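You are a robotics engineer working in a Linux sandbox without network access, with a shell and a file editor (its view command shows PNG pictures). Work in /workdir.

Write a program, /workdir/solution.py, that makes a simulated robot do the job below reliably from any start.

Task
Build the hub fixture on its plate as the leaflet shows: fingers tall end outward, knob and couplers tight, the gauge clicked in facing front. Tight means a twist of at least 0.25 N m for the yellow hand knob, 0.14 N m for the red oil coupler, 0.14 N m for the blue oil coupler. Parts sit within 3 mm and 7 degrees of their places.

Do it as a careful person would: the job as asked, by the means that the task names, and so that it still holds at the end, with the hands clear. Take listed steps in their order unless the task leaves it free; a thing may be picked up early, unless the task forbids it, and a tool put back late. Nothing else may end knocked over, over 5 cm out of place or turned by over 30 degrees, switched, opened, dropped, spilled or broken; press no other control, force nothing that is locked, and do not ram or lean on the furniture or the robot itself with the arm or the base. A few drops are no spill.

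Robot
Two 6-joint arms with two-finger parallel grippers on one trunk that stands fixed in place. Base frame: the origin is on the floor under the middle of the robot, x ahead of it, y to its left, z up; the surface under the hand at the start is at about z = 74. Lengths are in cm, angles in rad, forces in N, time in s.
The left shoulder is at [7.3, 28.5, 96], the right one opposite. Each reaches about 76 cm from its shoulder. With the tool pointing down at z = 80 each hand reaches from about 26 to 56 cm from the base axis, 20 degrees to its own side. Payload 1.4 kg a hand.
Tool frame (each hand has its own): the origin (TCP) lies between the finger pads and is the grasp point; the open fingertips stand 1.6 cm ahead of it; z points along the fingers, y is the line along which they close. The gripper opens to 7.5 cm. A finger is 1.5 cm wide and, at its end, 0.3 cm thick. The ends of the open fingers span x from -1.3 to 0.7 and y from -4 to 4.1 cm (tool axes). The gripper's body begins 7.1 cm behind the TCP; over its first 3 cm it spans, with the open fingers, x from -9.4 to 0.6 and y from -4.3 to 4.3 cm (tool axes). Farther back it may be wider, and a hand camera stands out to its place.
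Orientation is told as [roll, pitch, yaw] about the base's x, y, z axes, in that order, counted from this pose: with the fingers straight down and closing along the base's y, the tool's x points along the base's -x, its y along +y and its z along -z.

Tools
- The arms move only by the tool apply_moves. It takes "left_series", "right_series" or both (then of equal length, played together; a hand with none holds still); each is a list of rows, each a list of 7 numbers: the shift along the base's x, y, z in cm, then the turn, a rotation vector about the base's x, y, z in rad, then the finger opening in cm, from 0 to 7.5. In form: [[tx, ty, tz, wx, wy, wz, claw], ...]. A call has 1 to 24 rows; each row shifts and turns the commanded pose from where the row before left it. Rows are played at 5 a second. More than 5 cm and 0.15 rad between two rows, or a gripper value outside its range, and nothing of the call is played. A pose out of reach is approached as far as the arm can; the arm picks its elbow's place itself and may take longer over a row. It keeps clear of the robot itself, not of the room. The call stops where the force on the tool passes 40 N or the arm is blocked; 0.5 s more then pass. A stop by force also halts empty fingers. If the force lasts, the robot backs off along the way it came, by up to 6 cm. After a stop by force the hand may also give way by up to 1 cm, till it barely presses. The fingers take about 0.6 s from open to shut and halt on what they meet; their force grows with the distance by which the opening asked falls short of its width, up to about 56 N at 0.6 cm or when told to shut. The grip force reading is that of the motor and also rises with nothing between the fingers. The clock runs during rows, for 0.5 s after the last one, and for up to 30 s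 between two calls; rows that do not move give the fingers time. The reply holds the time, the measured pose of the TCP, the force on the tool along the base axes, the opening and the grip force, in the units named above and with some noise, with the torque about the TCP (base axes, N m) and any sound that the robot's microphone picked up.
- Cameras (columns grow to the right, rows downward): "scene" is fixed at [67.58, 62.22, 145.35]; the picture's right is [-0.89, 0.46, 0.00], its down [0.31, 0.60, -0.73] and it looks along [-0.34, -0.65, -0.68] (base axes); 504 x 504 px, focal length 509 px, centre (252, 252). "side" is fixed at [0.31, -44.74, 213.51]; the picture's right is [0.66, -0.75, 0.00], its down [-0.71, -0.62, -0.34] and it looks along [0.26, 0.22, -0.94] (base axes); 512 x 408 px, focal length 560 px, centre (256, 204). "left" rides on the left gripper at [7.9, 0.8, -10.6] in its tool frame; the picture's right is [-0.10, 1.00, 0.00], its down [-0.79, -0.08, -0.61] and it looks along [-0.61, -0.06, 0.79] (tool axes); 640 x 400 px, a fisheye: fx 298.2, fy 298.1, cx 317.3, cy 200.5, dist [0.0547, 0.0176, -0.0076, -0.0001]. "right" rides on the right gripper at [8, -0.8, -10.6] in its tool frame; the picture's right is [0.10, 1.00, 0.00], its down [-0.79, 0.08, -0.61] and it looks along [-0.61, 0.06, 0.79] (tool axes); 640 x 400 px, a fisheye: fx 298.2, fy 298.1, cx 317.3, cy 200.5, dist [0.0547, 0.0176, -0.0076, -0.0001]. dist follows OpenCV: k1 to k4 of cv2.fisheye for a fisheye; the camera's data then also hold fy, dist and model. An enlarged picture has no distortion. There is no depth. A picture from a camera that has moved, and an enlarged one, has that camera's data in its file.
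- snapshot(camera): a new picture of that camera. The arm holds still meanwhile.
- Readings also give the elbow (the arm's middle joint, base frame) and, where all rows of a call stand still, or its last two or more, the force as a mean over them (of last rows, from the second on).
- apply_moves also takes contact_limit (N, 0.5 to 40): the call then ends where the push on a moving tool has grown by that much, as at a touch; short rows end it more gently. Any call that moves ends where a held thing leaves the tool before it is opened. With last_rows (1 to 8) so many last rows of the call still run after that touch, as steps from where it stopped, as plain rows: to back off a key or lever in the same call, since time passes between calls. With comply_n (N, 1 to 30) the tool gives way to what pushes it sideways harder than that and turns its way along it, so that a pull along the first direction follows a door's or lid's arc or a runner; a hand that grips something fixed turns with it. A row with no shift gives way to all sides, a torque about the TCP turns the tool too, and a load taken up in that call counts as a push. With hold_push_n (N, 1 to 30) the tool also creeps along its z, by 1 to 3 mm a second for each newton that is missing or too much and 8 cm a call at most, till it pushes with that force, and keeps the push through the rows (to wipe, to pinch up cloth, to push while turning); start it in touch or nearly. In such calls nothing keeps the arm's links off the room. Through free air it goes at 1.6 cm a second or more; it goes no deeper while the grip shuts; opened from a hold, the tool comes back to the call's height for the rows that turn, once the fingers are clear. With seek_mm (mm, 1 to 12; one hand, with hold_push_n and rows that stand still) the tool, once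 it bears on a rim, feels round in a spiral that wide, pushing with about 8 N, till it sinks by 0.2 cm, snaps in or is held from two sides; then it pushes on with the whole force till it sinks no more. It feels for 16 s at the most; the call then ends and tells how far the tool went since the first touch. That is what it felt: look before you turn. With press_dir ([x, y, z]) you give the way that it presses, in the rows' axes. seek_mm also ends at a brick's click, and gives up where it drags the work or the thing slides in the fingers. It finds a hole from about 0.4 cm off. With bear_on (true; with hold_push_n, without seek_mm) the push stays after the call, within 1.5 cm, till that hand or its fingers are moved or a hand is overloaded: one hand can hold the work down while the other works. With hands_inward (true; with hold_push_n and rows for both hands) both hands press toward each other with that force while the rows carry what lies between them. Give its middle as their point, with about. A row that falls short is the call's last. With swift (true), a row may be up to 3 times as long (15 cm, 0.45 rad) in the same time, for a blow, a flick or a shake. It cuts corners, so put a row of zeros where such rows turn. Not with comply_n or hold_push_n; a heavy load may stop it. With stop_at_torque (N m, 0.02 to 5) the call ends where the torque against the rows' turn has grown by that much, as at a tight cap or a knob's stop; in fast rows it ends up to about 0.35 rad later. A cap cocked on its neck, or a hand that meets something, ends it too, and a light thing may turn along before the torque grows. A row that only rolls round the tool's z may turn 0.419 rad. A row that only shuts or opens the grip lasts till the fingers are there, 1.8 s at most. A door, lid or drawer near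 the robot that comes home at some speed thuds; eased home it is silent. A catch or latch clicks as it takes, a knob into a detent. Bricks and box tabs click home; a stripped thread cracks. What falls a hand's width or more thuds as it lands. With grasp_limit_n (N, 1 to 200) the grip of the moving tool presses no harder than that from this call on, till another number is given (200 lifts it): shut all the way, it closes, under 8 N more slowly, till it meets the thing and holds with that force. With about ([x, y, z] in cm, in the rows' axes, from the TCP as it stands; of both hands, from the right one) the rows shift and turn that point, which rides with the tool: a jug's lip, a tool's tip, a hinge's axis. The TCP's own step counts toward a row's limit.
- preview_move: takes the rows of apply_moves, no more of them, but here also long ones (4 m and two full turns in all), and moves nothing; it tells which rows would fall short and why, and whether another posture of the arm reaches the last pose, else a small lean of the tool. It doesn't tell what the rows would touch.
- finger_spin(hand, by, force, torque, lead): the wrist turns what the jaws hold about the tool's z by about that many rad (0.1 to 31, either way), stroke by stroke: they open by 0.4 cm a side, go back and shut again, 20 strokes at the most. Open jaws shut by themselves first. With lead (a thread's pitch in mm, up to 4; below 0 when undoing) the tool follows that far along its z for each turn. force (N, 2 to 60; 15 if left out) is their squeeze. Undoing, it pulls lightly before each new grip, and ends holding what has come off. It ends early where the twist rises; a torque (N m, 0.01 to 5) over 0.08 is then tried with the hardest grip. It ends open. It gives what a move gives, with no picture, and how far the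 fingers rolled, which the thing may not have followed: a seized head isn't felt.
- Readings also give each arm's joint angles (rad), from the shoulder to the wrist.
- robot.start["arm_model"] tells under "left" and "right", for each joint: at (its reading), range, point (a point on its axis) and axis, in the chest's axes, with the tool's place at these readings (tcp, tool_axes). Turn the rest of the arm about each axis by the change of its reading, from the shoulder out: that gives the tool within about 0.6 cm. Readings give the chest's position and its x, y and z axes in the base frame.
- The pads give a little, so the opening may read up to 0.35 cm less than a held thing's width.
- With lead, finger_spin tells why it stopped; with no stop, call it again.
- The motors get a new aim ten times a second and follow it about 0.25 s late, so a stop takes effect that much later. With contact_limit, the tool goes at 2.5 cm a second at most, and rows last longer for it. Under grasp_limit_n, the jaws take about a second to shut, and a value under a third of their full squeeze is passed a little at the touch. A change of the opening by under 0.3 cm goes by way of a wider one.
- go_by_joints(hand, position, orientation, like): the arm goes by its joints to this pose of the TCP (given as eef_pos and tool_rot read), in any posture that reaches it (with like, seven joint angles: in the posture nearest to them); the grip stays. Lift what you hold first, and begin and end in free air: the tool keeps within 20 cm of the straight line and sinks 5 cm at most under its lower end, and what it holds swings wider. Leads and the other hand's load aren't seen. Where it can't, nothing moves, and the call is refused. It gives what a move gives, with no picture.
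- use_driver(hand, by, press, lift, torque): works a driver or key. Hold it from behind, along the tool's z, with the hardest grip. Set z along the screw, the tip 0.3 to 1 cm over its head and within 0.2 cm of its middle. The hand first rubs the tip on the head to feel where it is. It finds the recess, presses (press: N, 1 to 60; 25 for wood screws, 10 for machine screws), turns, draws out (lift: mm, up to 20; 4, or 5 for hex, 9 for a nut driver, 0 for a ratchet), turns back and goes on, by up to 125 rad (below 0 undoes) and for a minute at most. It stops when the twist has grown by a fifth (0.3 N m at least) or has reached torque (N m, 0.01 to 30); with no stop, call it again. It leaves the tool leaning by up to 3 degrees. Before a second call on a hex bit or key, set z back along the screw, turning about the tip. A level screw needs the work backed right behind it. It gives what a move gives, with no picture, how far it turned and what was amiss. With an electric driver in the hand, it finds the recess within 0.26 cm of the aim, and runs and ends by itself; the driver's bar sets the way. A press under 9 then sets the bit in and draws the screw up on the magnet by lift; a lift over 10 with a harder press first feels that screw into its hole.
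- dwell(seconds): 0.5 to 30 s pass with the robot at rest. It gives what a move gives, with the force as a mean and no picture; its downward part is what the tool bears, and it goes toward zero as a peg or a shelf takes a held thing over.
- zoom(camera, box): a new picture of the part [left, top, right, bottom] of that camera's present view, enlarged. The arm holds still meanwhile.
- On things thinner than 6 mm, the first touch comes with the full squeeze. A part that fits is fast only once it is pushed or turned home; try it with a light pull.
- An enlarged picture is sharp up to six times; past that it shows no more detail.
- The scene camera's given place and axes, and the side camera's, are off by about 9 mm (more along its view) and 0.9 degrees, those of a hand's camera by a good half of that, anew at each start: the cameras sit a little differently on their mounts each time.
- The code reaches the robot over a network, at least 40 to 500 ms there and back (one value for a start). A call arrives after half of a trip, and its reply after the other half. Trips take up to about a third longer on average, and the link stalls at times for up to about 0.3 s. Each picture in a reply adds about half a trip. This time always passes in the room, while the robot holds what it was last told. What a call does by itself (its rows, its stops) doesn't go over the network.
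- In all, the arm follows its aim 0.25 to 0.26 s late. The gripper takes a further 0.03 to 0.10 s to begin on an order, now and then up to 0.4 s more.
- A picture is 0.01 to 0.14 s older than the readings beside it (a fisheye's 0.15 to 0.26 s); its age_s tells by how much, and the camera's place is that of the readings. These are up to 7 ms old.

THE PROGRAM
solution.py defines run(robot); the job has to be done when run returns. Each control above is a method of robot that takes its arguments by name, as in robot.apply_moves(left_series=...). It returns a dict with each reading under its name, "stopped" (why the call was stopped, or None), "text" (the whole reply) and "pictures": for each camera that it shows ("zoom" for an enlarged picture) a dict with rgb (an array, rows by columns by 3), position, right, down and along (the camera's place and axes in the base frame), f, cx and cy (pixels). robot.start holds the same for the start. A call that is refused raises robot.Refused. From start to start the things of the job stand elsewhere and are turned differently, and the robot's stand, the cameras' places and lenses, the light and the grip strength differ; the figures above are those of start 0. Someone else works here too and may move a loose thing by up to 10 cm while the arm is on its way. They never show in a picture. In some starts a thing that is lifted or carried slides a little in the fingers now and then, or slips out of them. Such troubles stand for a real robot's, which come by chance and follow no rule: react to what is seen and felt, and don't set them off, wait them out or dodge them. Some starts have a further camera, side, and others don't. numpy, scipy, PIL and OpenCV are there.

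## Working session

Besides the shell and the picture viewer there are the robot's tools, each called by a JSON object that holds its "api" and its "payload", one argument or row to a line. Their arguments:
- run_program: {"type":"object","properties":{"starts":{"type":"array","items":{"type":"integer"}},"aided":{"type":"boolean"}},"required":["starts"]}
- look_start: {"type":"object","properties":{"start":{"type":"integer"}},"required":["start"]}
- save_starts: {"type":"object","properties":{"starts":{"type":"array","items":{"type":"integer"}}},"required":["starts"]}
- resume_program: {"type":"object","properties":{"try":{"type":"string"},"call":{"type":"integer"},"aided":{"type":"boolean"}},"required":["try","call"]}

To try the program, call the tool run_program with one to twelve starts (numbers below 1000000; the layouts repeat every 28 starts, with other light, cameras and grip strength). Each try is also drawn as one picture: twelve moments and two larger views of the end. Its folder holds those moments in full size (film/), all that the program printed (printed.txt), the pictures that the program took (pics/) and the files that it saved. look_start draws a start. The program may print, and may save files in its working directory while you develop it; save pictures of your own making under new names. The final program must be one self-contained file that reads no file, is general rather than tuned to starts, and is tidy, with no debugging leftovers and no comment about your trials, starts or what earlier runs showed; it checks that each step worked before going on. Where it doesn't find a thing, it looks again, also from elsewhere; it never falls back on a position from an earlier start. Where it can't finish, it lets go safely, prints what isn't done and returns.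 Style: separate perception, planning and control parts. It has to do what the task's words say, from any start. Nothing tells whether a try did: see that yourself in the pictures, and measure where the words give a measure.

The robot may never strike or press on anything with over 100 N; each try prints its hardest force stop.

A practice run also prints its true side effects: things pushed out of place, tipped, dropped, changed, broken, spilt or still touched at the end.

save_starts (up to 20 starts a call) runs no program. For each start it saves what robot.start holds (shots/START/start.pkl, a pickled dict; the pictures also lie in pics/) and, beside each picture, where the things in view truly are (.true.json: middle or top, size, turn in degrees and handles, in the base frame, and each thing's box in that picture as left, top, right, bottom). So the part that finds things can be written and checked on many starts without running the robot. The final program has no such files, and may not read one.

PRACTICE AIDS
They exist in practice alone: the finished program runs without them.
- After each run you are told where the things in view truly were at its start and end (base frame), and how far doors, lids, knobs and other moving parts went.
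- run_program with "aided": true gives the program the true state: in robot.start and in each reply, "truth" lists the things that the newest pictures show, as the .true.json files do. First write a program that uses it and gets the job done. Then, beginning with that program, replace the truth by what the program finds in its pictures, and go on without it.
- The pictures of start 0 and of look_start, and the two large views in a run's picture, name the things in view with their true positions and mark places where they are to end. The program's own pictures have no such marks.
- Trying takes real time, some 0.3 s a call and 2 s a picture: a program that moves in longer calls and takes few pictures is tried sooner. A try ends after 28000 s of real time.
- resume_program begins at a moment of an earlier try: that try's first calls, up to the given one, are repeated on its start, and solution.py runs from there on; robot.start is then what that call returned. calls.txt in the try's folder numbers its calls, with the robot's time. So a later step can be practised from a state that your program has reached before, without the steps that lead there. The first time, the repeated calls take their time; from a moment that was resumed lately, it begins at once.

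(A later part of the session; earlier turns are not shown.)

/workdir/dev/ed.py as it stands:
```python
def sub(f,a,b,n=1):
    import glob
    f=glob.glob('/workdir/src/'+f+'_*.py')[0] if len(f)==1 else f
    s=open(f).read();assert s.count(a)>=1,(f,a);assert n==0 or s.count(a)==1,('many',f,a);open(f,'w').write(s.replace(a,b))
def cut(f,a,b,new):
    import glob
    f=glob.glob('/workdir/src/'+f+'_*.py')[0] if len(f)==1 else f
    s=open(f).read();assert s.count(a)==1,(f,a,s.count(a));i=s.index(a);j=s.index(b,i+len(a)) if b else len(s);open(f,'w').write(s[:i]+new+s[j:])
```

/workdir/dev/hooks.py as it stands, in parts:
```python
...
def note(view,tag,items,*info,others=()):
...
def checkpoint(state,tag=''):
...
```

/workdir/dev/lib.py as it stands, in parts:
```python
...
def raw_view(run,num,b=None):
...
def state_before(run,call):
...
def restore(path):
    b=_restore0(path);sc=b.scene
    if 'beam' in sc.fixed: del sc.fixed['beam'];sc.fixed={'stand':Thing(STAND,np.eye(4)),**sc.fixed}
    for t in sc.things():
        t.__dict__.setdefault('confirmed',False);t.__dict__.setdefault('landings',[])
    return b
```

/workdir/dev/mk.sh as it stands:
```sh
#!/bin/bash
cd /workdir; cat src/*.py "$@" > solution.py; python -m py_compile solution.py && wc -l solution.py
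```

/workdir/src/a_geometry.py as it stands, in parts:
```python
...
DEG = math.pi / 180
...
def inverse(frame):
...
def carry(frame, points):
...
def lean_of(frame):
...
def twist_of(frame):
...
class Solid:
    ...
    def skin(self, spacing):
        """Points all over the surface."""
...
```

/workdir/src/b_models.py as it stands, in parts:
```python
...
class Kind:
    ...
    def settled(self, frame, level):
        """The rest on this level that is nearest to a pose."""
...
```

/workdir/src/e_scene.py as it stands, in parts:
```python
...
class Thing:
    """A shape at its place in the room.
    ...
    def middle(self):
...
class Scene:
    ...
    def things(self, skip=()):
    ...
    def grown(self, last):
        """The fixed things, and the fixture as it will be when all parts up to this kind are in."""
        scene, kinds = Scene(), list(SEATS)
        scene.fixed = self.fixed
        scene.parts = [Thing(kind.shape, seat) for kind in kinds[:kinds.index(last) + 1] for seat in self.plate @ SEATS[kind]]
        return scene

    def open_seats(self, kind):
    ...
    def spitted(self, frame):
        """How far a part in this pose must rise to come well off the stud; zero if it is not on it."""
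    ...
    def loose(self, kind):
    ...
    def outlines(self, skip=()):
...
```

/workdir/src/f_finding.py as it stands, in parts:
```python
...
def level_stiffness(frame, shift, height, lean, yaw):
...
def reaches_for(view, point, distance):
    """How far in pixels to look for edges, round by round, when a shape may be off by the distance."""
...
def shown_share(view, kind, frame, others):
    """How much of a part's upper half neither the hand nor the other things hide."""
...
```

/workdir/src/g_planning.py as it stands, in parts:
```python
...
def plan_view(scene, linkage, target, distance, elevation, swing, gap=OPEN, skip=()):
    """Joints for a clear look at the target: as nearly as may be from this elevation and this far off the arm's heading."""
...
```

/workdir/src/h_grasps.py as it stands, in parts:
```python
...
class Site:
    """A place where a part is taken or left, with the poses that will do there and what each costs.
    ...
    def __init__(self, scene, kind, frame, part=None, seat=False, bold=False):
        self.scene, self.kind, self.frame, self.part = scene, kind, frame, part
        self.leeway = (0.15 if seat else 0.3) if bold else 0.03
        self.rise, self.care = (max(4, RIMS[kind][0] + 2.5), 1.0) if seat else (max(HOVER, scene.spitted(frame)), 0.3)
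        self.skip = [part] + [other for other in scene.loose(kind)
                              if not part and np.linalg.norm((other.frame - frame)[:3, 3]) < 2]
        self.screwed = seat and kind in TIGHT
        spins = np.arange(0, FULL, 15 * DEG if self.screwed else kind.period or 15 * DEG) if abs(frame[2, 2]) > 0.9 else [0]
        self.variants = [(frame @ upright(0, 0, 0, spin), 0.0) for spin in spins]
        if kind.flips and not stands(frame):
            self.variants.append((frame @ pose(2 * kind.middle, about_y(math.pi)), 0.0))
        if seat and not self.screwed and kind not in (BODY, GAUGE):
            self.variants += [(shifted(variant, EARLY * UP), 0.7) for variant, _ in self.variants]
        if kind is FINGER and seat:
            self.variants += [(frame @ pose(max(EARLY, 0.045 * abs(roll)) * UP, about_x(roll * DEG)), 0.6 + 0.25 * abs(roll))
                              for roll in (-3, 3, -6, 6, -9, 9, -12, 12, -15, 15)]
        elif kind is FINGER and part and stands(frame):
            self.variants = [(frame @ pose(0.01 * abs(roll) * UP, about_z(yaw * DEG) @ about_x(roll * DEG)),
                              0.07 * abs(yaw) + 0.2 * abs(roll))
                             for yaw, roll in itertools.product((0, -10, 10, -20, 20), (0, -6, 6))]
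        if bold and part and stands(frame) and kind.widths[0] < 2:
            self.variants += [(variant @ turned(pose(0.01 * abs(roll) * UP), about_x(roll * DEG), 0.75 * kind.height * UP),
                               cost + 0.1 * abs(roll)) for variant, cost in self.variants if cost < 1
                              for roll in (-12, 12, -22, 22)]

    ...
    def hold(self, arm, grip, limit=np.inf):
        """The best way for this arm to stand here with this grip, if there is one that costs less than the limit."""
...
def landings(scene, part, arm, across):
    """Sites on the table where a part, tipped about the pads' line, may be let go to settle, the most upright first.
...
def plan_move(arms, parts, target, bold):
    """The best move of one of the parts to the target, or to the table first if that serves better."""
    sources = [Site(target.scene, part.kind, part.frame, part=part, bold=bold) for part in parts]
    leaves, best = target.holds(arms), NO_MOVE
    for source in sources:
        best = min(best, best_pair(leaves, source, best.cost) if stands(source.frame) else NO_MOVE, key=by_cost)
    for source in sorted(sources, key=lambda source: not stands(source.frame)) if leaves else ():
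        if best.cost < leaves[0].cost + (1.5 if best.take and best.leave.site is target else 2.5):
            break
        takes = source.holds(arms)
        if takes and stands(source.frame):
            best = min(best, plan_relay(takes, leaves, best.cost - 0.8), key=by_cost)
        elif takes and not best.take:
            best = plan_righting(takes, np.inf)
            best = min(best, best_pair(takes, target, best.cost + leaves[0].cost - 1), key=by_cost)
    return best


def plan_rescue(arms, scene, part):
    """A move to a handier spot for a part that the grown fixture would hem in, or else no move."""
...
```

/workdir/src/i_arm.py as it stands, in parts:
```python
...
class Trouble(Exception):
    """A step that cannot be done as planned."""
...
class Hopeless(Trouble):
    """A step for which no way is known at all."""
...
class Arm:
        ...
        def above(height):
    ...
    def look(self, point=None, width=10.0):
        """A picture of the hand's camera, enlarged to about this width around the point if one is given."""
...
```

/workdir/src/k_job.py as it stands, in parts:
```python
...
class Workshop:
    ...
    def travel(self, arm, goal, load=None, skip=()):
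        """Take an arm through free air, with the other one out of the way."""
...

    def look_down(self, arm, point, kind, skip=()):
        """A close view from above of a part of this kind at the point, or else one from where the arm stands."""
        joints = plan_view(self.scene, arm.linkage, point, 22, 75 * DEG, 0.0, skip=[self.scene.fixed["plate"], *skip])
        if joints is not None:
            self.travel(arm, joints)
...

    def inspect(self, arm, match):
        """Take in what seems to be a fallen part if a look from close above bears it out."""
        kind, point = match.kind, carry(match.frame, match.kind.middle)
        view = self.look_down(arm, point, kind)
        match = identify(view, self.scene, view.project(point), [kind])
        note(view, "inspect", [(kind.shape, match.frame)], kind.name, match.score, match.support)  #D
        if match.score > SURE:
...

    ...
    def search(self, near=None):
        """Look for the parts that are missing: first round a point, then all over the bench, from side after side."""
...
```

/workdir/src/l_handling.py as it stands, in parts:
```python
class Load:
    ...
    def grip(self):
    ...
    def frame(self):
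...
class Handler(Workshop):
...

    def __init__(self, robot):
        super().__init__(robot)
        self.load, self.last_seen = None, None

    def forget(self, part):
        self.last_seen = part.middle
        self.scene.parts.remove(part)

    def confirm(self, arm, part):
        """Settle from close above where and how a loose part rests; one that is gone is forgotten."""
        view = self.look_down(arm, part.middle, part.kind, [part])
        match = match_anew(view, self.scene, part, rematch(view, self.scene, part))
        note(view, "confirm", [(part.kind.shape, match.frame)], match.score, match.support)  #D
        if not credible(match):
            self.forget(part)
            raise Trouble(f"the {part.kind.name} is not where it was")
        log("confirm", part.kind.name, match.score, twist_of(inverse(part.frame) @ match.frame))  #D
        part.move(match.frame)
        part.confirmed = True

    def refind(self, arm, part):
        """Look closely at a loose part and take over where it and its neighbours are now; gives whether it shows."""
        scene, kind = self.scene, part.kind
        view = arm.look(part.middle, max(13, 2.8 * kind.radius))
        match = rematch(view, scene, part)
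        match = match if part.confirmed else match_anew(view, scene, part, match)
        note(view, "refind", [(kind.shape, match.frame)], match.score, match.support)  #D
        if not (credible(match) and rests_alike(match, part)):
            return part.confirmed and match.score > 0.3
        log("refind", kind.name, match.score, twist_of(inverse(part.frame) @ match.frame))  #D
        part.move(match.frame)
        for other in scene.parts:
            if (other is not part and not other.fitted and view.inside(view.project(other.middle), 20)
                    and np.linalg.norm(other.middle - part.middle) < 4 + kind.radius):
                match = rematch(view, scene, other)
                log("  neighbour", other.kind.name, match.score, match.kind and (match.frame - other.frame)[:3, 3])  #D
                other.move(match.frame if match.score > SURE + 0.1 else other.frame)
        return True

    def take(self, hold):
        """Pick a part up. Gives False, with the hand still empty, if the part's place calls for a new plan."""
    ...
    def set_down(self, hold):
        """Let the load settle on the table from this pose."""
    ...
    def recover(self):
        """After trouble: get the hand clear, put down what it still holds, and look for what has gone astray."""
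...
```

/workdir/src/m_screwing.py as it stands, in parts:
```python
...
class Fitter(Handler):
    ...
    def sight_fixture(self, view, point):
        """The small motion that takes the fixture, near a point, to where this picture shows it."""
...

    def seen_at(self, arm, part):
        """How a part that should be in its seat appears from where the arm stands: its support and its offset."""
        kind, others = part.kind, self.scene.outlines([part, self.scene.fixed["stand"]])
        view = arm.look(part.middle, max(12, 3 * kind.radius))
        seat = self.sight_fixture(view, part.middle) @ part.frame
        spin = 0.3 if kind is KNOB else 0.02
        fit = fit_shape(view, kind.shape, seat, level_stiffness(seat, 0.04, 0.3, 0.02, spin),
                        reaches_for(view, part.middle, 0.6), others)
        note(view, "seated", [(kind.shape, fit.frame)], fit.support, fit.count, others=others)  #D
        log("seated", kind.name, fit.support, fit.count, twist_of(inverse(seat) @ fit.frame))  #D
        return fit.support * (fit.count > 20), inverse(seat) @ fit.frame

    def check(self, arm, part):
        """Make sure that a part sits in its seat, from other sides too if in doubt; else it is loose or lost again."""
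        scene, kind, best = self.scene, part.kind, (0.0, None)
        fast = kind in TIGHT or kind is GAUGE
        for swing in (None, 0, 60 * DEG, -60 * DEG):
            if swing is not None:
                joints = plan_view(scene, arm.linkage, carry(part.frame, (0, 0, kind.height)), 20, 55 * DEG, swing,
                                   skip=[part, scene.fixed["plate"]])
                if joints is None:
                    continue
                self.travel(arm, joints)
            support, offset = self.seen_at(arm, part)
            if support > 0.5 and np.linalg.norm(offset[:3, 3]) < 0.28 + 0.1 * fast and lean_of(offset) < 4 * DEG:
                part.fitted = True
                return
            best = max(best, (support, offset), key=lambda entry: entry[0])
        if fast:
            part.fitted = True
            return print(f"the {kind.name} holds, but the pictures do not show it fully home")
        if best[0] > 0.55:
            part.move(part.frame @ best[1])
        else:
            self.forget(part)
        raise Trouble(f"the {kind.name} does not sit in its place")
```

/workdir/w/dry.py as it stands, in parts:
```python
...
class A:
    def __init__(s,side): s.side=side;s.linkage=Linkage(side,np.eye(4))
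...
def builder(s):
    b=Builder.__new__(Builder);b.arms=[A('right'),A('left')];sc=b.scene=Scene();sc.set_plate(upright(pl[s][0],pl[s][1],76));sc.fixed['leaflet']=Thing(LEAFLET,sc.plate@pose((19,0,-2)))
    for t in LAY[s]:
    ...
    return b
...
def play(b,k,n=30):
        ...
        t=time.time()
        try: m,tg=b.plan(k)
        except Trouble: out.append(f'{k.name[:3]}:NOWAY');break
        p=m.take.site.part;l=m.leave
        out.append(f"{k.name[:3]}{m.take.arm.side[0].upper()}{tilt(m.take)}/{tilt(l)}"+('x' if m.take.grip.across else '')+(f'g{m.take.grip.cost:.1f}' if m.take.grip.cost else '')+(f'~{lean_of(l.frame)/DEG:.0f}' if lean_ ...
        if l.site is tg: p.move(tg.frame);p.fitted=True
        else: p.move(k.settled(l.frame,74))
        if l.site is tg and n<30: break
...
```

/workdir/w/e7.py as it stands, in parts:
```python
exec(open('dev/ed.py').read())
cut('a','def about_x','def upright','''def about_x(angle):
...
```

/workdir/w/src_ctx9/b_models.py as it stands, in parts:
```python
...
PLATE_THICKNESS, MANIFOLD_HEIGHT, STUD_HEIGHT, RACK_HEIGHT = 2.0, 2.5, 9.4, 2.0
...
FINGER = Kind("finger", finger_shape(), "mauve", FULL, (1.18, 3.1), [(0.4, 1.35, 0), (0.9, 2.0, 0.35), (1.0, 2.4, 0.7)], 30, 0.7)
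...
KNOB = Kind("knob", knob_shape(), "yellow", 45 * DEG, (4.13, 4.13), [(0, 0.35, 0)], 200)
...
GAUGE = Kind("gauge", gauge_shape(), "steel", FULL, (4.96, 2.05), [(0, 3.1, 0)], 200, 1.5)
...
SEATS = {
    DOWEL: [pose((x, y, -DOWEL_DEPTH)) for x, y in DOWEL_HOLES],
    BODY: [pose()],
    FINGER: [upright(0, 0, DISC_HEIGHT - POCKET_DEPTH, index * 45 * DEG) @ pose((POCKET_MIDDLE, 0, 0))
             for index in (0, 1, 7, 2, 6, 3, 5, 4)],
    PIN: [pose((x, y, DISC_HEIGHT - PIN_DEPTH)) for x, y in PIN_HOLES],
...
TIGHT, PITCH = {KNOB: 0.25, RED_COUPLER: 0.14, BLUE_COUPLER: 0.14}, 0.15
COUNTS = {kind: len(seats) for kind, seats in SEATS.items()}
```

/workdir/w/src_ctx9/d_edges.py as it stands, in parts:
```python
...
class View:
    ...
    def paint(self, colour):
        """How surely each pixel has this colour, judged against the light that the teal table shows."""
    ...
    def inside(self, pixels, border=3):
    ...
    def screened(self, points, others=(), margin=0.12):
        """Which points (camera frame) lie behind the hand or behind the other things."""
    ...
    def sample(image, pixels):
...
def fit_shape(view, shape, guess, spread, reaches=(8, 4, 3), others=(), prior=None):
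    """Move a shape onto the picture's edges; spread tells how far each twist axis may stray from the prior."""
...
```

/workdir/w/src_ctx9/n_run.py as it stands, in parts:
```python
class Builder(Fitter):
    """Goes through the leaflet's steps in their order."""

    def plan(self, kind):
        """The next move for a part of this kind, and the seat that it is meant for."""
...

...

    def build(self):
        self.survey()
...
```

View /workdir/w/a.png

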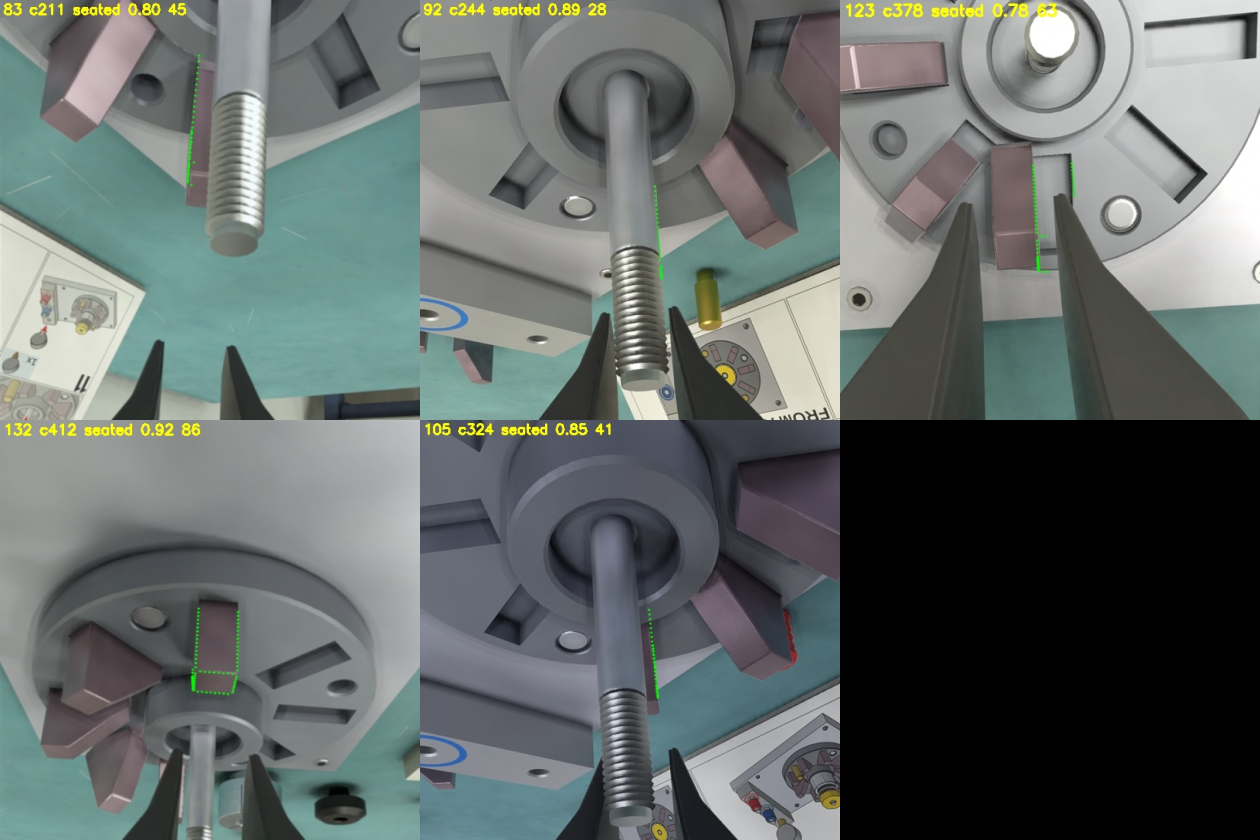

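```bash
cd /workdir/w; cat > q2.py <<'EOF'
exec(open('/workdir/dev/lib.py').read())
log=lambda *a:None;note=lambda *a,**k:None
import re
K={k.name:k for k in SEATS}
rows=[]
def shown2(view, kind, frame, others):
    upper = kind.skin[kind.skin[:, 2] >= kind.middle[2]]
    points = carry(inverse(view.frame) @ frame, upper + 0.25*(upper.mean(axis=0)-upper))
    pixels=view.pixels(points)
    seen = view.inside(pixels) & ~view.screened(points, others, 0.0)
    p=view.sample(view.paint(kind.colour).astype(np.float32), pixels[None])[0]
    return seen.mean(), (p[seen].mean() if seen.any() else 0)
for run in sys.argv[1].split(','):
    run='041_start'+run;d=f'/workdir/runs/{run}'
    L=[l for l in open(d+'/log.txt') if '] seated' in l]
    notes=sorted(glob.glob(d+'/n/*_seated.jpg'))
    for l,f in zip(L,notes):
        m=re.match(r'\[(\d+)\] seated (\D+) ([\d.]+) (\d+) \[(.*)\]',l);call=int(m[1]);kind=K[m[2]];off=np.array(m[5].split(),float)
        n=int(f.split('/')[-1][:3]);v=raw_view(run,n);sc=v.b.scene;fr=v.frames[0]
        others=[(t.shape,t.frame) for t in sc.things([sc.fixed['stand']]) if t.fitted or t.kind is None]
        rows.append((run[-2:],call,kind.name,float(m[3]),int(m[4]),*shown2(v,kind,fr,others),np.linalg.norm(off[:3]),np.linalg.norm(off[3:])/DEG))
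pickle.dump(rows,open('q1_%s.pkl'%sys.argv[2],'wb'))
EOF
(timeout 550 python q2.py 33,49,50,57,60,62 a & timeout 550 python q2.py 63,65,69,72,75,81 b; wait); python - <<'EOF'
import pickle,numpy as np
R=pickle.load(open('q1_a.pkl','rb'))+pickle.load(open('q1_b.pkl','rb'))
for k in dict.fromkeys(r[2] for r in R):
    a=np.array([r[3:] for r in R if r[2]==k and r[3]>.5]);print(k,len(a),'sup',np.percentile(a[:,0],[0,10,50]).round(2),'share',np.percentile(a[:,2],[0,10,50]).round(2),'paint',np.percentile(a[:,3],[0,10,50]).round(2),'off',np.percentile(a[:,4],[50,90,100]).round(2))
for r in R:
    if r[2]=='finger' and r[3]>0.5 and (r[5]<0.75 or r[6]<0.85): print(r[:3],'%.2f n%d share %.2f paint %.2f off %.2f %.1f'%r[3:])
EOF
```

```text
dowel 23 sup [0.69 0.75 0.85] share [0.68 1.   1.  ] paint [1. 1. 1.] off [0.02 0.04 0.05]
body 11 sup [0.77 0.8  0.84] share [0.73 0.75 0.8 ] paint [0.88 0.9  0.93] off [0.09 0.12 0.12]
finger 88 sup [0.67 0.8  0.9 ] share [0.32 0.54 1.  ] paint [0.59 0.81 0.99] off [0.08 0.15 0.28]
pin 21 sup [0.67 0.72 0.86] share [0.64 0.8  1.  ] paint [0.53 0.8  1.  ] off [0.07 0.12 0.14]
spring 9 sup [0.67 0.72 0.9 ] share [0.35 0.35 0.59] paint [0.83 0.88 0.99] off [0.05 0.12 0.16]
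collet 9 sup [0.72 0.74 0.79] share [0.78 0.84 0.86] paint [0.86 0.87 0.9 ] off [0.08 0.11 0.12]
cone 9 sup [0.84 0.86 0.9 ] share [0.76 0.76 0.78] paint [0.93 0.94 0.97] off [0.04 0.11 0.13]
knob 8 sup [0.67 0.68 0.82] share [0.82 0.84 0.9 ] paint [0.94 0.95 0.97] off [0.14 0.31 0.32]
red coupler 8 sup [0.57 0.62 0.73] share [1. 1. 1.] paint [0.48 0.51 0.55] off [0.13 0.15 0.19]
blue coupler 8 sup [0.64 0.7  0.74] share [1. 1. 1.] paint [0.28 0.29 0.38] off [0.08 0.11 0.13]
gauge 8 sup [0.72 0.76 0.84] share [1. 1. 1.] paint [0.76 0.79 0.9 ] off [0.11 0.18 0.23]
('33', 211, 'finger') 0.80 n45 share 0.39 paint 1.00 off 0.05 1.6
('33', 244, 'finger') 0.89 n28 share 0.32 paint 0.78 off 0.01 0.3
('33', 378, 'finger') 0.78 n63 share 0.61 paint 1.00 off 0.28 1.6
('33', 449, 'finger') 0.97 n112 share 1.00 paint 0.81 off 0.18 0.8
('49', 324, 'finger') 0.85 n41 share 0.32 paint 1.00 off 0.01 0.5
('49', 398, 'finger') 0.80 n46 share 0.39 paint 1.00 off 0.04 1.2
('50', 214, 'finger') 0.91 n43 share 0.71 paint 0.99 off 0.05 0.4
('50', 297, 'finger') 0.95 n74 share 1.00 paint 0.81 off 0.11 0.8
('57', 211, 'finger') 1.00 n22 share 0.45 paint 0.74 off 0.08 0.1
('57', 229, 'finger') 0.98 n64 share 1.00 paint 0.81 off 0.03 0.8
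('63', 181, 'finger') 0.89 n65 share 0.90 paint 0.64 off 0.12 0.8
('65', 182, 'finger') 0.94 n54 share 0.68 paint 0.63 off 0.10 1.5
('65', 235, 'finger') 0.87 n54 share 0.71 paint 0.97 off 0.04 0.6
('65', 259, 'finger') 0.88 n68 share 0.71 paint 0.96 off 0.03 0.4
('69', 474, 'finger') 0.78 n50 share 0.58 paint 0.73 off 0.03 0.7
('69', 604, 'finger') 0.89 n91 share 1.00 paint 0.80 off 0.10 0.8
('72', 166, 'finger') 0.98 n59 share 0.74 paint 0.96 off 0.03 0.9
('72', 217, 'finger') 0.69 n45 share 0.39 paint 1.00 off 0.01 0.5
('75', 151, 'finger') 0.91 n54 share 0.71 paint 0.85 off 0.08 0.7
('75', 170, 'finger') 0.72 n47 share 0.42 paint 0.94 off 0.07 0.5
('75', 392, 'finger') 0.85 n91 share 1.00 paint 0.59 off 0.06 1.1
('81', 165, 'finger') 0.77 n47 share 0.39 paint 0.95 off 0.11 0.7
('81', 182, 'finger') 0.94 n49 share 0.45 paint 0.95 off 0.07 1.3
```

```bash
cd /workdir; cat > /tmp/e4.py <<'EOF'
exec(open('dev/ed.py').read())
cut('m','    def seen_at(',None,'''    def seen_at(self, arm, part):
        """How a part that should be in its seat appears from where the arm stands: how surely, and its offset."""
        kind, others = part.kind, self.scene.outlines([part, self.scene.fixed["stand"]])
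        view = arm.look(part.middle, max(12, 3 * kind.radius))
        seat = self.sight_fixture(view, part.middle) @ part.frame
        spin = 0.3 if kind is KNOB else 0.02
        fit = fit_shape(view, kind.shape, seat, level_stiffness(seat, 0.04, 0.3, 0.02, spin),
                        reaches_for(view, part.middle, 0.6), others)
        shown = min(1.0, shown_share(view, kind, fit.frame, others) / 0.75) * (fit.count > 20)
        note(view, "seated", [(kind.shape, fit.frame)], fit.support, fit.count, float(shown), others=others)  #D
        log("seated", kind.name, fit.support, fit.count, twist_of(inverse(seat) @ fit.frame), float(shown))  #D
        return shown * fit.support, inverse(seat) @ fit.frame

    def check(self, arm, part):
        """Make sure that a part sits in its seat, from other sides too if in doubt; else it is loose or lost again."""
        scene, kind, best = self.scene, part.kind, (0.0, None)
        fast, top = kind in TIGHT or kind is GAUGE, carry(part.frame, (0, 0, kind.height))
        part.fitted = False
        for swing in (None, 30 * DEG, -45 * DEG, 90 * DEG):
            if swing is not None:
                joints = plan_view(scene, arm.linkage, top, 20, 55 * DEG, swing,
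                                   skip=[part] + [scene.fixed["plate"]] * bool(scene.spitted(part.frame)))
                if joints is None:
                    continue
                self.travel(arm, joints)
            surety, offset = self.seen_at(arm, part)
            if surety > 0.55 and np.linalg.norm(offset[:3, 3]) < 0.23 + 0.15 * fast and lean_of(offset) < 4 * DEG:
                part.fitted = True
                return
            best = max(best, (surety, offset), key=lambda entry: entry[0])
        if fast:
            part.fitted = True
            return print(f"the {kind.name} holds, but the pictures do not show it fully home")
        if best[0] > 0.55:
            part.move(part.frame @ best[1])
        else:
            self.forget(part)
        raise Trouble(f"the {kind.name} does not sit in its place")

    def review(self, kind):
        """Check all fitted parts of a kind once more, from above."""
        self.view_from_above(self.busy, carry(self.scene.plate, (0, 0, STUD_HEIGHT / 2)), self.scene.parts)
        for part in [part for part in self.scene.parts if part.kind is kind]:
            self.check(self.busy, part)


''')
cut('k','    def look_down(','    def inspect(','''    def go_above(self, arm, point, skip=()):
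        """Take the arm's camera close above a point, if it can get there."""
        joints = plan_view(self.scene, arm.linkage, point, 22, 75 * DEG, 0.0, skip=[self.scene.fixed["plate"], *skip])
        if joints is not None:
            self.travel(arm, joints)

''')
sub('m','self.view_from_above(','self.go_above(')
sub('k','''        view = self.look_down(arm, point, kind)
''','''        self.go_above(arm, point)
        view = arm.look(point, max(12, 3.6 * kind.radius))
''')
sub('l','''        view = self.look_down(arm, part.middle, part.kind, [part])
''','''        self.go_above(arm, part.middle, [part])
        view = arm.look(part.middle, max(12, 3.6 * part.kind.radius))
''')
sub('h','self.scene, self.kind, self.frame, self.part = scene, kind, frame, part','self.scene, self.kind, self.frame, self.part, self.seat = scene, kind, frame, part, seat')
sub('h','best.leave.site is target else','best.leave.site.seat else')
sub('e','''        """The fixed things, and the fixture as it will be when all parts up to this kind are in."""''','''        """The fixed things, and the fixture as it will be when the last part of this kind is due."""''')
sub('e','''        scene.parts = [Thing(kind.shape, seat) for kind in kinds[:kinds.index(last) + 1] for seat in self.plate @ SEATS[kind]]
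''','''        scene.parts = [Thing(kind.shape, seat) for kind in kinds[:kinds.index(last) + 1]
                       for seat in self.plate @ SEATS[kind]][:-1]
''')
cut('n','    def plan(','    def build(','''    def __init__(self, robot):
        super().__init__(robot)
        self.vetted = {}

    def plan(self, kind):
        """The next move: one for a part of this kind, unless a later part must first be put within reach."""
        scene = self.scene
        for part in scene.parts:
            if (not part.fitted and part.kind is not kind and len(part.failed) + len(part.blocked) < 3
                    and np.linalg.norm(part.middle - self.vetted.get(part, 0)) > 1.5):
                move = plan_rescue(self.arms, scene, part)
                if move.take:
                    return move
                self.vetted[part] = part.middle
        for bold, seat in itertools.product((False, True), scene.open_seats(kind)):
            move = plan_move(self.arms, scene.loose(kind), Site(scene, kind, seat, seat=True, bold=bold), bold)
            if move.take:
                return move
        for part in scene.loose(kind):
            self.forget(part)
        raise Hopeless(f"no way is found to bring a {kind.name} to its place")

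    def carry_out(self, move):
        """Take a part and leave it on the table or in its seat."""
        arm, part, leave = move.take.arm, move.take.site.part, move.leave
        log("== plan", part.kind.name, move.cost, arm.side, move.take.opening, "tilt", math.acos(min(1, -(move.leave.frame @ move.leave.grip.tool)[2, 2])) / DEG, move.take.grip.cost, "up", (move.leave.frame - move.leave.site.frame)[2, 3], "roll", lean_of(move.leave.frame) / DEG, "direct" if move.leave.site.seat else "relay", part.frame[:3, 3], lean_of(part.frame) / DEG)  #D
        if not self.take(move.take):
            return
        if np.linalg.norm((self.load.grip.tool - leave.grip.tool)[:3], axis=0).max() > 0.3:
            leave.site.skip.append(part)
            leave = leave.site.hold(arm, self.load.grip) or leave
            log("  new leave", leave.cost, leave is move.leave)  #D
        if not leave.site.seat:
            return self.set_down(leave)
        (self.screw_in if part.kind in TIGHT else self.insert)(leave)
        part.move(leave.site.frame)
        self.check(arm, part)

    def advance(self, kind):
        """Make one move toward fitting the parts of this kind."""
        if not self.scene.loose(kind):
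            self.search()
            if not self.scene.loose(kind):
                raise Hopeless(f"no {kind.name} is to be found")
        move = self.plan(kind)
        try:
            self.carry_out(move)
        except Trouble:
            move.take.site.part.failed.append(move.take.grip.tool)
            raise
        if kind is FINGER and not self.scene.open_seats(kind):
            self.review(kind)

    def step(self, kind):
        """Fit all parts of a kind, getting over troubles as long as there is hope."""
        troubled, hope = False, 3
        for _ in range(18 + 4 * COUNTS[kind]):
            try:
                if troubled:
                    self.recover()
                troubled = False
                if not self.scene.open_seats(kind) or not hope:
                    break
                checkpoint(self)  #D
                self.advance(kind)
            except Trouble as trouble:
                print(f"{kind.name}: {trouble}")
                log("!!", trouble)  #D
                troubled, hope = True, hope - isinstance(trouble, Hopeless)
        if self.scene.open_seats(kind):
            raise Trouble(f"giving up on the {kind.name}")

''')
sub('dev/lib.py',"    return b\n","    b.__dict__.setdefault('vetted',{})\n    return b\n")
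sub('w/dry.py','try: m,tg=b.plan(k)','try: m=b.plan(k);tg=m.leave.site if m.leave.site.seat else None')
sub('w/dry.py',"b=Builder.__new__(Builder);","b=Builder.__new__(Builder);b.vetted={};")
sub('w/dry.py',"p=m.take.site.part;l=m.leave","p=m.take.site.part;l=m.leave;k0=k;k=p.kind")
sub('w/dry.py',"else: p.move(k.settled(l.frame,74))","else: p.move(k.settled(l.frame,74));p.landings.append(p.middle)\n        k=k0")
EOF
python /tmp/e4.py; dev/mk.sh dev/hooks.py; cd w; cat > q3.py <<'EOF'
exec(open('/workdir/w/dry.py').read().split("if __name__")[0])
for a in sys.argv[1:]:
    run,call,ks=a.split(':');b=state_before('041_start'+run,int(call));out=[]
    for k in ks.split(','): out+=play(b,globals()[k])
    print(a,' '.join(out),flush=True)
EOF
(timeout 560 python q3.py 62:84:DOWEL 50:314:PIN 49:560:SPRING 69:640:PIN 81:444:PIN & timeout 560 python q3.py 49:80:DOWEL,BODY,FINGER,PIN,SPRING 69:83:DOWEL,BODY,FINGER,PIN; wait)
```

```text
2575 solution.py
62:84:DOWEL dowR16/16(2.0,10s) dowR-28/-28(2.6,17s)
50:314:PIN pinR0/0(1.7,20s)
49:560:SPRING spr:NOWAY
49:80:DOWEL,BODY,FINGER,PIN,SPRING sprL47/46>!(5.9,8s) dowL38/38(2.0) dowR55/55>!(5.6,6s) dowL24/24(1.1) bodL35/35(0.8) finL35/35g0.7(4.6) finR32/32>(6.1) finL29/31~12(5.7) finR16/16>(4.7) finL35/35g0.3(4.1) finR24/24>(4.8,8s) finL-10/-12~6(3.8) finR8/8>(5.8) finL29/31~12(5.4) finR0/0>(1.1,7s) finL24/24(0.7) finR32/32>(2.7) finR35/35(1.7) finR42/42g0.7(6.1) pinL42/42(2.6) pinL24/24(1.1) sprL32/32(0.7)
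69:640:PIN pinR58/55>!(6.9,13s) pinL24/24(1.1)
81:444:PIN pinR8/-13g0.9~111_>(8.2,11s) pinR-28/-4g0.1~66_>(7.1,7s) pinR-34/53g0.0~3_>(2.5,7s) pinR16/16(1.1)
69:83:DOWEL,BODY,FINGER,PIN pinR53/50>!(5.8,8s) dowR42/42(1.9) dowL24/24(1.2) bodL35/35(0.8) finR16/16>(6.0) finL35/35g0.3~3(5.0) finR0/0>(5.8) finL29/31~12(5.5) finR0/0>(5.4) finL35/35g0.3~3(5.0) finR16/16>(4.2) finL-20/-21~6(3.9) finR55/55(5.0,7s) finR16/16>(1.2) finL24/24(0.7) finR32/32>(3.1) finR35/35(1.7) finR42/42>(2.6) finL24/24(1.0) pinL42/42(2.6) pinL24/24(1.1)
```

{"api": "run_program", "payload": {
  "starts": [77,97,90,61]
}}

```text
start 77: the program ran to its end; ended at 2681 s after 1310 calls; force stops 0; side effects: none; picture: runs/044_start77/film.png
truly, at the start (base frame, cm): steel dowel middle [44.5, 22.9, 75.4], turned -80.0 degrees; brass stop pin middle [45.9, -1.7, 75.8], turned 136.0 degrees; steel dowel middle [71.1, -6.7, 75.4], turned 25.0 degrees; brass stop pin middle [46.2, 27.4, 75.8], turned -51.0 degrees; grey fixture body middle [63.0, 29.5, 75.6], turned 90.0 degrees; rest finger middle [43.3, -5.3, 75.7], turned -17.0 degrees; rest finger middle [48.6, -22.0, 75.7], turned -38.0 degrees; rest finger middle [52.2, -16.2, 75.7], turned -4.0 degrees; rest finger middle [52.2, -26.9, 75.7], turned -6.0 degrees; rest finger middle [59.2, -13.6, 75.7], turned 29.0 degrees; rest finger middle [48.6, -9.9, 75.7], turned 10.0 degrees; rest finger middle [61.4, -20.7, 75.7], turned -1.0 degrees; rest finger middle [61.9, -31.9, 75.7], turned -27.0 degrees; red spring middle [68.7, 6.3, 75.1], turned -4.0 degrees; slotted collet middle [46.1, 15.4, 75.7], turned -90.0 degrees; black spreader cone middle [51.9, 36.1, 75.2], turned -59.0 degrees
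truly, at the end (base frame, cm): steel dowel middle [59.6, 3.9, 76.0], turned -57.0 degrees; brass stop pin middle [45.9, -1.7, 75.8], turned 136.0 degrees; steel dowel middle [55.4, 14.1, 76.0], turned 102.0 degrees; brass stop pin middle [46.2, 27.4, 75.8], turned -51.0 degrees; grey fixture body middle [57.5, 9.0, 77.6], turned 91.0 degrees; rest finger middle [62.1, 9.1, 78.3], turned 1.0 degrees; rest finger middle [60.8, 5.9, 78.7], turned -44.0 degrees; rest finger middle [39.6, 31.0, 75.7], turned 4.0 degrees; rest finger middle [59.3, 40.8, 75.7], turned 12.0 degrees; rest finger middle [53.6, 24.7, 75.7], turned -4.0 degrees; rest finger middle [60.7, 12.3, 78.3], turned 46.0 degrees; rest finger middle [43.5, 23.0, 75.7], turned -10.0 degrees; rest finger middle [53.8, 52.7, 75.7], turned 26.0 degrees; red spring middle [43.6, 36.7, 75.1], turned 5.0 degrees; slotted collet middle [46.1, 15.4, 75.7], turned -90.0 degrees; black spreader cone middle [51.9, 36.1, 75.2], turned -59.0 degrees
finger: the finger does not sit in its place
finger: the finger cannot be put there as it is held
finger: the finger cannot be put there as it is held
finger: the finger cannot be put there as it is held
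finger: the finger cannot be put there as it is held
finger: the finger cannot be put there as it is held
finger: the finger does not go in
finger: the finger cannot be put there as it is held
finger: the finger cannot be put there as it is held
finger: the finger does not go in
finger: the finger does not go in
finger: the finger cannot be put there as it is held
finger: the finger cannot be put there as it is held
finger: the finger cannot be put there as it is held
finger: the finger cannot be put there as it is held
finger: the finger does not go in
finger: the finger cannot be put there as it is held
finger: the finger cannot be put there as it is held
finger: the finger does not go in
finger: the finger cannot be put there as it is held
finger: the finger does not go in
finger: the finger cannot be put there as it is held
finger: the finger cannot be put there as it is held
finger: the finger does not go in
finger: the finger cannot be put there as it is held
finger: the finger cannot be put there as it is held
finger: the finger does not go in
finger: the finger does not go in
finger: the finger cannot be put there as it is held
finger: the finger cannot be put there as it is held
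finger: the finger cannot be put there as it is held
finger: the finger cannot be put there as it is held
finger: the finger cannot be put there as it is held
finger: the finger cannot be put there as it is held
finger: the finger cannot be put there as it is held
finger: the finger cannot be put there as it is held
finger: the finger cannot be put there as it is held
finger: the finger cannot be put there as it is held
finger: the finger cannot be put there as it is held
finger: the finger cannot be put there as it is held
finger: the finger cannot be put there as it is held
giving up on the finger
not done: 6 x finger, 2 x pin, 1 x spring, 1 x collet, 1 x cone, 1 x knob, 1 x red coupler, 1 x blue coupler, 1 x gauge

start 97: the program ran to its end; ended at 2062 s after 965 calls; force stops 0; side effects: none; picture: runs/044_start97/film.png
truly, at the start (base frame, cm): steel dowel middle [37.4, 10.6, 75.4], turned 142.0 degrees; brass stop pin middle [46.6, 19.5, 75.8], turned 119.0 degrees; steel dowel middle [45.2, 6.3, 75.4], turned -165.0 degrees; brass stop pin middle [68.5, 2.0, 75.8], turned -152.0 degrees; grey fixture body middle [57.7, 28.4, 75.6], turned 87.0 degrees; rest finger middle [48.8, -17.3, 75.7], turned 1.0 degrees; rest finger middle [64.8, -10.6, 75.7], turned -2.0 degrees; rest finger middle [53.0, -10.7, 75.7], turned -11.0 degrees; rest finger middle [49.4, -22.2, 75.7], turned -9.0 degrees; rest finger middle [54.5, -16.0, 75.7], turned 15.0 degrees; rest finger middle [55.8, -22.2, 75.7], turned 17.0 degrees; rest finger middle [60.9, -20.3, 75.7], turned -11.0 degrees; rest finger middle [61.9, -33.5, 75.7], turned 44.0 degrees; red spring middle [39.0, 31.2, 75.1], turned 80.0 degrees; slotted collet middle [37.3, 18.8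, 75.7], turned -178.0 degrees; black spreader cone middle [48.5, 41.0, 75.2], turned -143.0 degrees
truly, at the end (base frame, cm): steel dowel middle [59.6, 3.9, 76.0], turned 124.0 degrees; brass stop pin middle [62.6, 11.1, 78.5], turned 87.0 degrees; brass stop pin middle [52.4, 6.9, 78.5], turned 174.0 degrees; grey fixture body middle [57.5, 9.0, 77.6], turned 90.0 degrees; rest finger middle [62.1, 9.0, 78.3], turned 0.0 degrees; rest finger middle [54.2, 5.8, 78.3], turned -135.0 degrees; rest finger middle [60.8, 5.8, 78.3], turned -45.0 degrees; rest finger middle [60.7, 12.3, 78.3], turned 45.0 degrees; rest finger middle [57.5, 13.6, 78.3], turned 90.0 degrees; rest finger middle [57.5, 4.5, 78.3], turned -90.0 degrees; rest finger middle [54.3, 12.3, 78.3], turned 136.0 degrees; rest finger middle [52.9, 9.0, 78.3], turned 179.0 degrees; red spring middle [57.5, 9.0, 79.5], turned 65.0 degrees; slotted collet middle [57.5, 9.0, 80.1], turned -178.0 degrees; black spreader cone middle [57.5, 9.0, 81.9], turned -175.0 degrees; yellow hand knob middle [57.5, 9.0, 84.0], turned -157.0 degrees
finger: a pose is out of the left arm's reach
finger: stopped in row 6 (left hand): the held thing left the tool; the commanded pose is now the measured one
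finger: stopped in row 6 (left hand): the held thing left the tool; the commanded pose is now the measured one
finger: a pose is out of the left arm's reach
collet: stopped in row 9 (left hand): the held thing left the tool; the commanded pose is now the measured one
knob: the fingers do not get round the knob
knob tightened to 0.52 N m
red coupler tightened to 0.28 N m
blue coupler tightened to 0.53 N m
the fixture is built

start 90: the program ran to its end; ended at 1563 s after 714 calls; force stops 0; side effects: none; picture: runs/044_start90/film.png
truly, at the start (base frame, cm): steel dowel middle [47.1, -13.0, 75.4], turned 23.0 degrees; brass stop pin middle [19.2, -20.5, 75.8], turned 76.0 degrees; steel dowel middle [16.8, 0.0, 75.4], turned -94.0 degrees; brass stop pin middle [29.2, -55.9, 75.8], turned 142.0 degrees; grey fixture body middle [42.2, 7.0, 75.6], turned -7.0 degrees; rest finger middle [29.5, -30.9, 75.7], turned 27.0 degrees; rest finger middle [35.5, -38.3, 75.7], turned -28.0 degrees; rest finger middle [26.9, -42.8, 75.7], turned -12.0 degrees; rest finger middle [26.5, -48.4, 75.7], turned -2.0 degrees; rest finger middle [37.0, -33.4, 75.7], turned 7.0 degrees; rest finger middle [48.8, -33.3, 75.7], turned -23.0 degrees; rest finger middle [29.8, -37.8, 75.7], turned -15.0 degrees; rest finger middle [44.2, -51.8, 75.7], turned 35.0 degrees; red spring middle [47.4, -23.4, 75.1], turned 95.0 degrees; slotted collet middle [24.2, 23.6, 75.7], turned 11.0 degrees; black spreader cone middle [23.6, 14.7, 75.2], turned -4.0 degrees
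truly, at the end (base frame, cm): brass stop pin middle [42.6, -8.9, 78.5], turned 153.0 degrees; steel dowel middle [35.4, -5.9, 76.0], turned 11.0 degrees; brass stop pin middle [32.4, -13.2, 78.5], turned 177.0 degrees; grey fixture body middle [37.5, -11.0, 77.6], turned -90.0 degrees; rest finger middle [32.9, -11.0, 78.3], turned -180.0 degrees; rest finger middle [40.7, -7.7, 78.3], turned 45.0 degrees; rest finger middle [37.5, -15.5, 78.3], turned -90.0 degrees; rest finger middle [34.2, -7.8, 78.3], turned 136.0 degrees; rest finger middle [37.4, -6.5, 78.3], turned 90.0 degrees; rest finger middle [40.8, -14.2, 78.3], turned -45.0 degrees; rest finger middle [42.0, -11.0, 78.3], turned 0.0 degrees; rest finger middle [34.2, -14.3, 78.3], turned -135.0 degrees; red spring middle [37.5, -11.0, 79.5], turned 130.0 degrees; slotted collet middle [37.5, -11.0, 80.1], turned 27.0 degrees; black spreader cone middle [37.5, -11.0, 81.9], turned -48.0 degrees; yellow hand knob middle [37.5, -11.0, 84.0], turned -22.0 degrees
pin: stopped in row 8 (right hand): the held thing left the tool; the commanded pose is now the measured one
pin: the fingers do not get round the pin
pin: the fingers do not get round the pin
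collet: the collet is not where it was
knob tightened to 0.50 N m
red coupler: the fingers do not get round the red coupler
red coupler tightened to 0.35 N m
blue coupler tightened to 0.33 N m
the fixture is built

start 61: the program ran to its end; ended at 1989 s after 906 calls; force stops 0; side effects: none; picture: runs/044_start61/film.png
truly, at the start (base frame, cm): steel dowel middle [35.7, 39.6, 75.4], turned -167.0 degrees; brass stop pin middle [33.7, 21.6, 75.8], turned 156.0 degrees; steel dowel middle [31.8, 5.3, 75.4], turned -164.0 degrees; brass stop pin middle [66.7, -5.2, 75.8], turned -32.0 degrees; grey fixture body middle [61.3, 28.0, 75.6], turned -91.0 degrees; rest finger middle [48.5, -14.0, 75.7], turned 7.0 degrees; rest finger middle [50.4, -23.8, 75.7], turned -33.0 degrees; rest finger middle [48.8, -29.2, 75.7], turned 6.0 degrees; rest finger middle [44.1, -20.4, 75.7], turned 27.0 degrees; rest finger middle [53.3, -18.9, 75.7], turned 23.0 degrees; rest finger middle [44.1, -25.3, 75.7], turned 31.0 degrees; rest finger middle [56.2, -26.4, 75.7], turned 1.0 degrees; rest finger middle [59.5, -23.0, 75.7], turned -25.0 degrees; red spring middle [42.0, -4.2, 75.1], turned 63.0 degrees; slotted collet middle [48.1, 19.6, 75.7], turned 174.0 degrees; black spreader cone middle [41.0, 20.9, 75.2], turned -6.0 degrees
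truly, at the end (base frame, cm): steel dowel middle [50.4, 9.1, 76.0], turned 170.0 degrees; brass stop pin middle [57.6, 6.1, 78.5], turned 108.0 degrees; steel dowel middle [54.6, -1.1, 76.0], turned 174.0 degrees; brass stop pin middle [47.4, 1.9, 78.5], turned -34.0 degrees; grey fixture body middle [52.5, 4.0, 77.6], turned -90.0 degrees; rest finger middle [47.9, 4.0, 78.3], turned 180.0 degrees; rest finger middle [52.5, 8.5, 78.3], turned 90.0 degrees; rest finger middle [52.5, -0.7, 78.3], turned -90.0 degrees; rest finger middle [57.0, 4.0, 78.3], turned 1.0 degrees; rest finger middle [55.7, 7.3, 78.3], turned 45.0 degrees; rest finger middle [55.7, 0.8, 78.3], turned -45.0 degrees; rest finger middle [49.2, 7.2, 78.3], turned 135.0 degrees; rest finger middle [49.2, 0.8, 78.3], turned -135.0 degrees; red spring middle [52.5, 4.0, 79.5], turned 56.0 degrees; slotted collet middle [52.5, 4.0, 80.1], turned 157.0 degrees; black spreader cone middle [52.5, 4.0, 81.9], turned -24.0 degrees
finger: the finger does not go in
finger: the fingers do not get round the finger
finger: the finger is not between the pads
spring: the spring cannot be put there as it is held
knob tightened to 0.46 N m
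red coupler tightened to 0.33 N m
blue coupler tightened to 0.30 N m
the fixture is built
```

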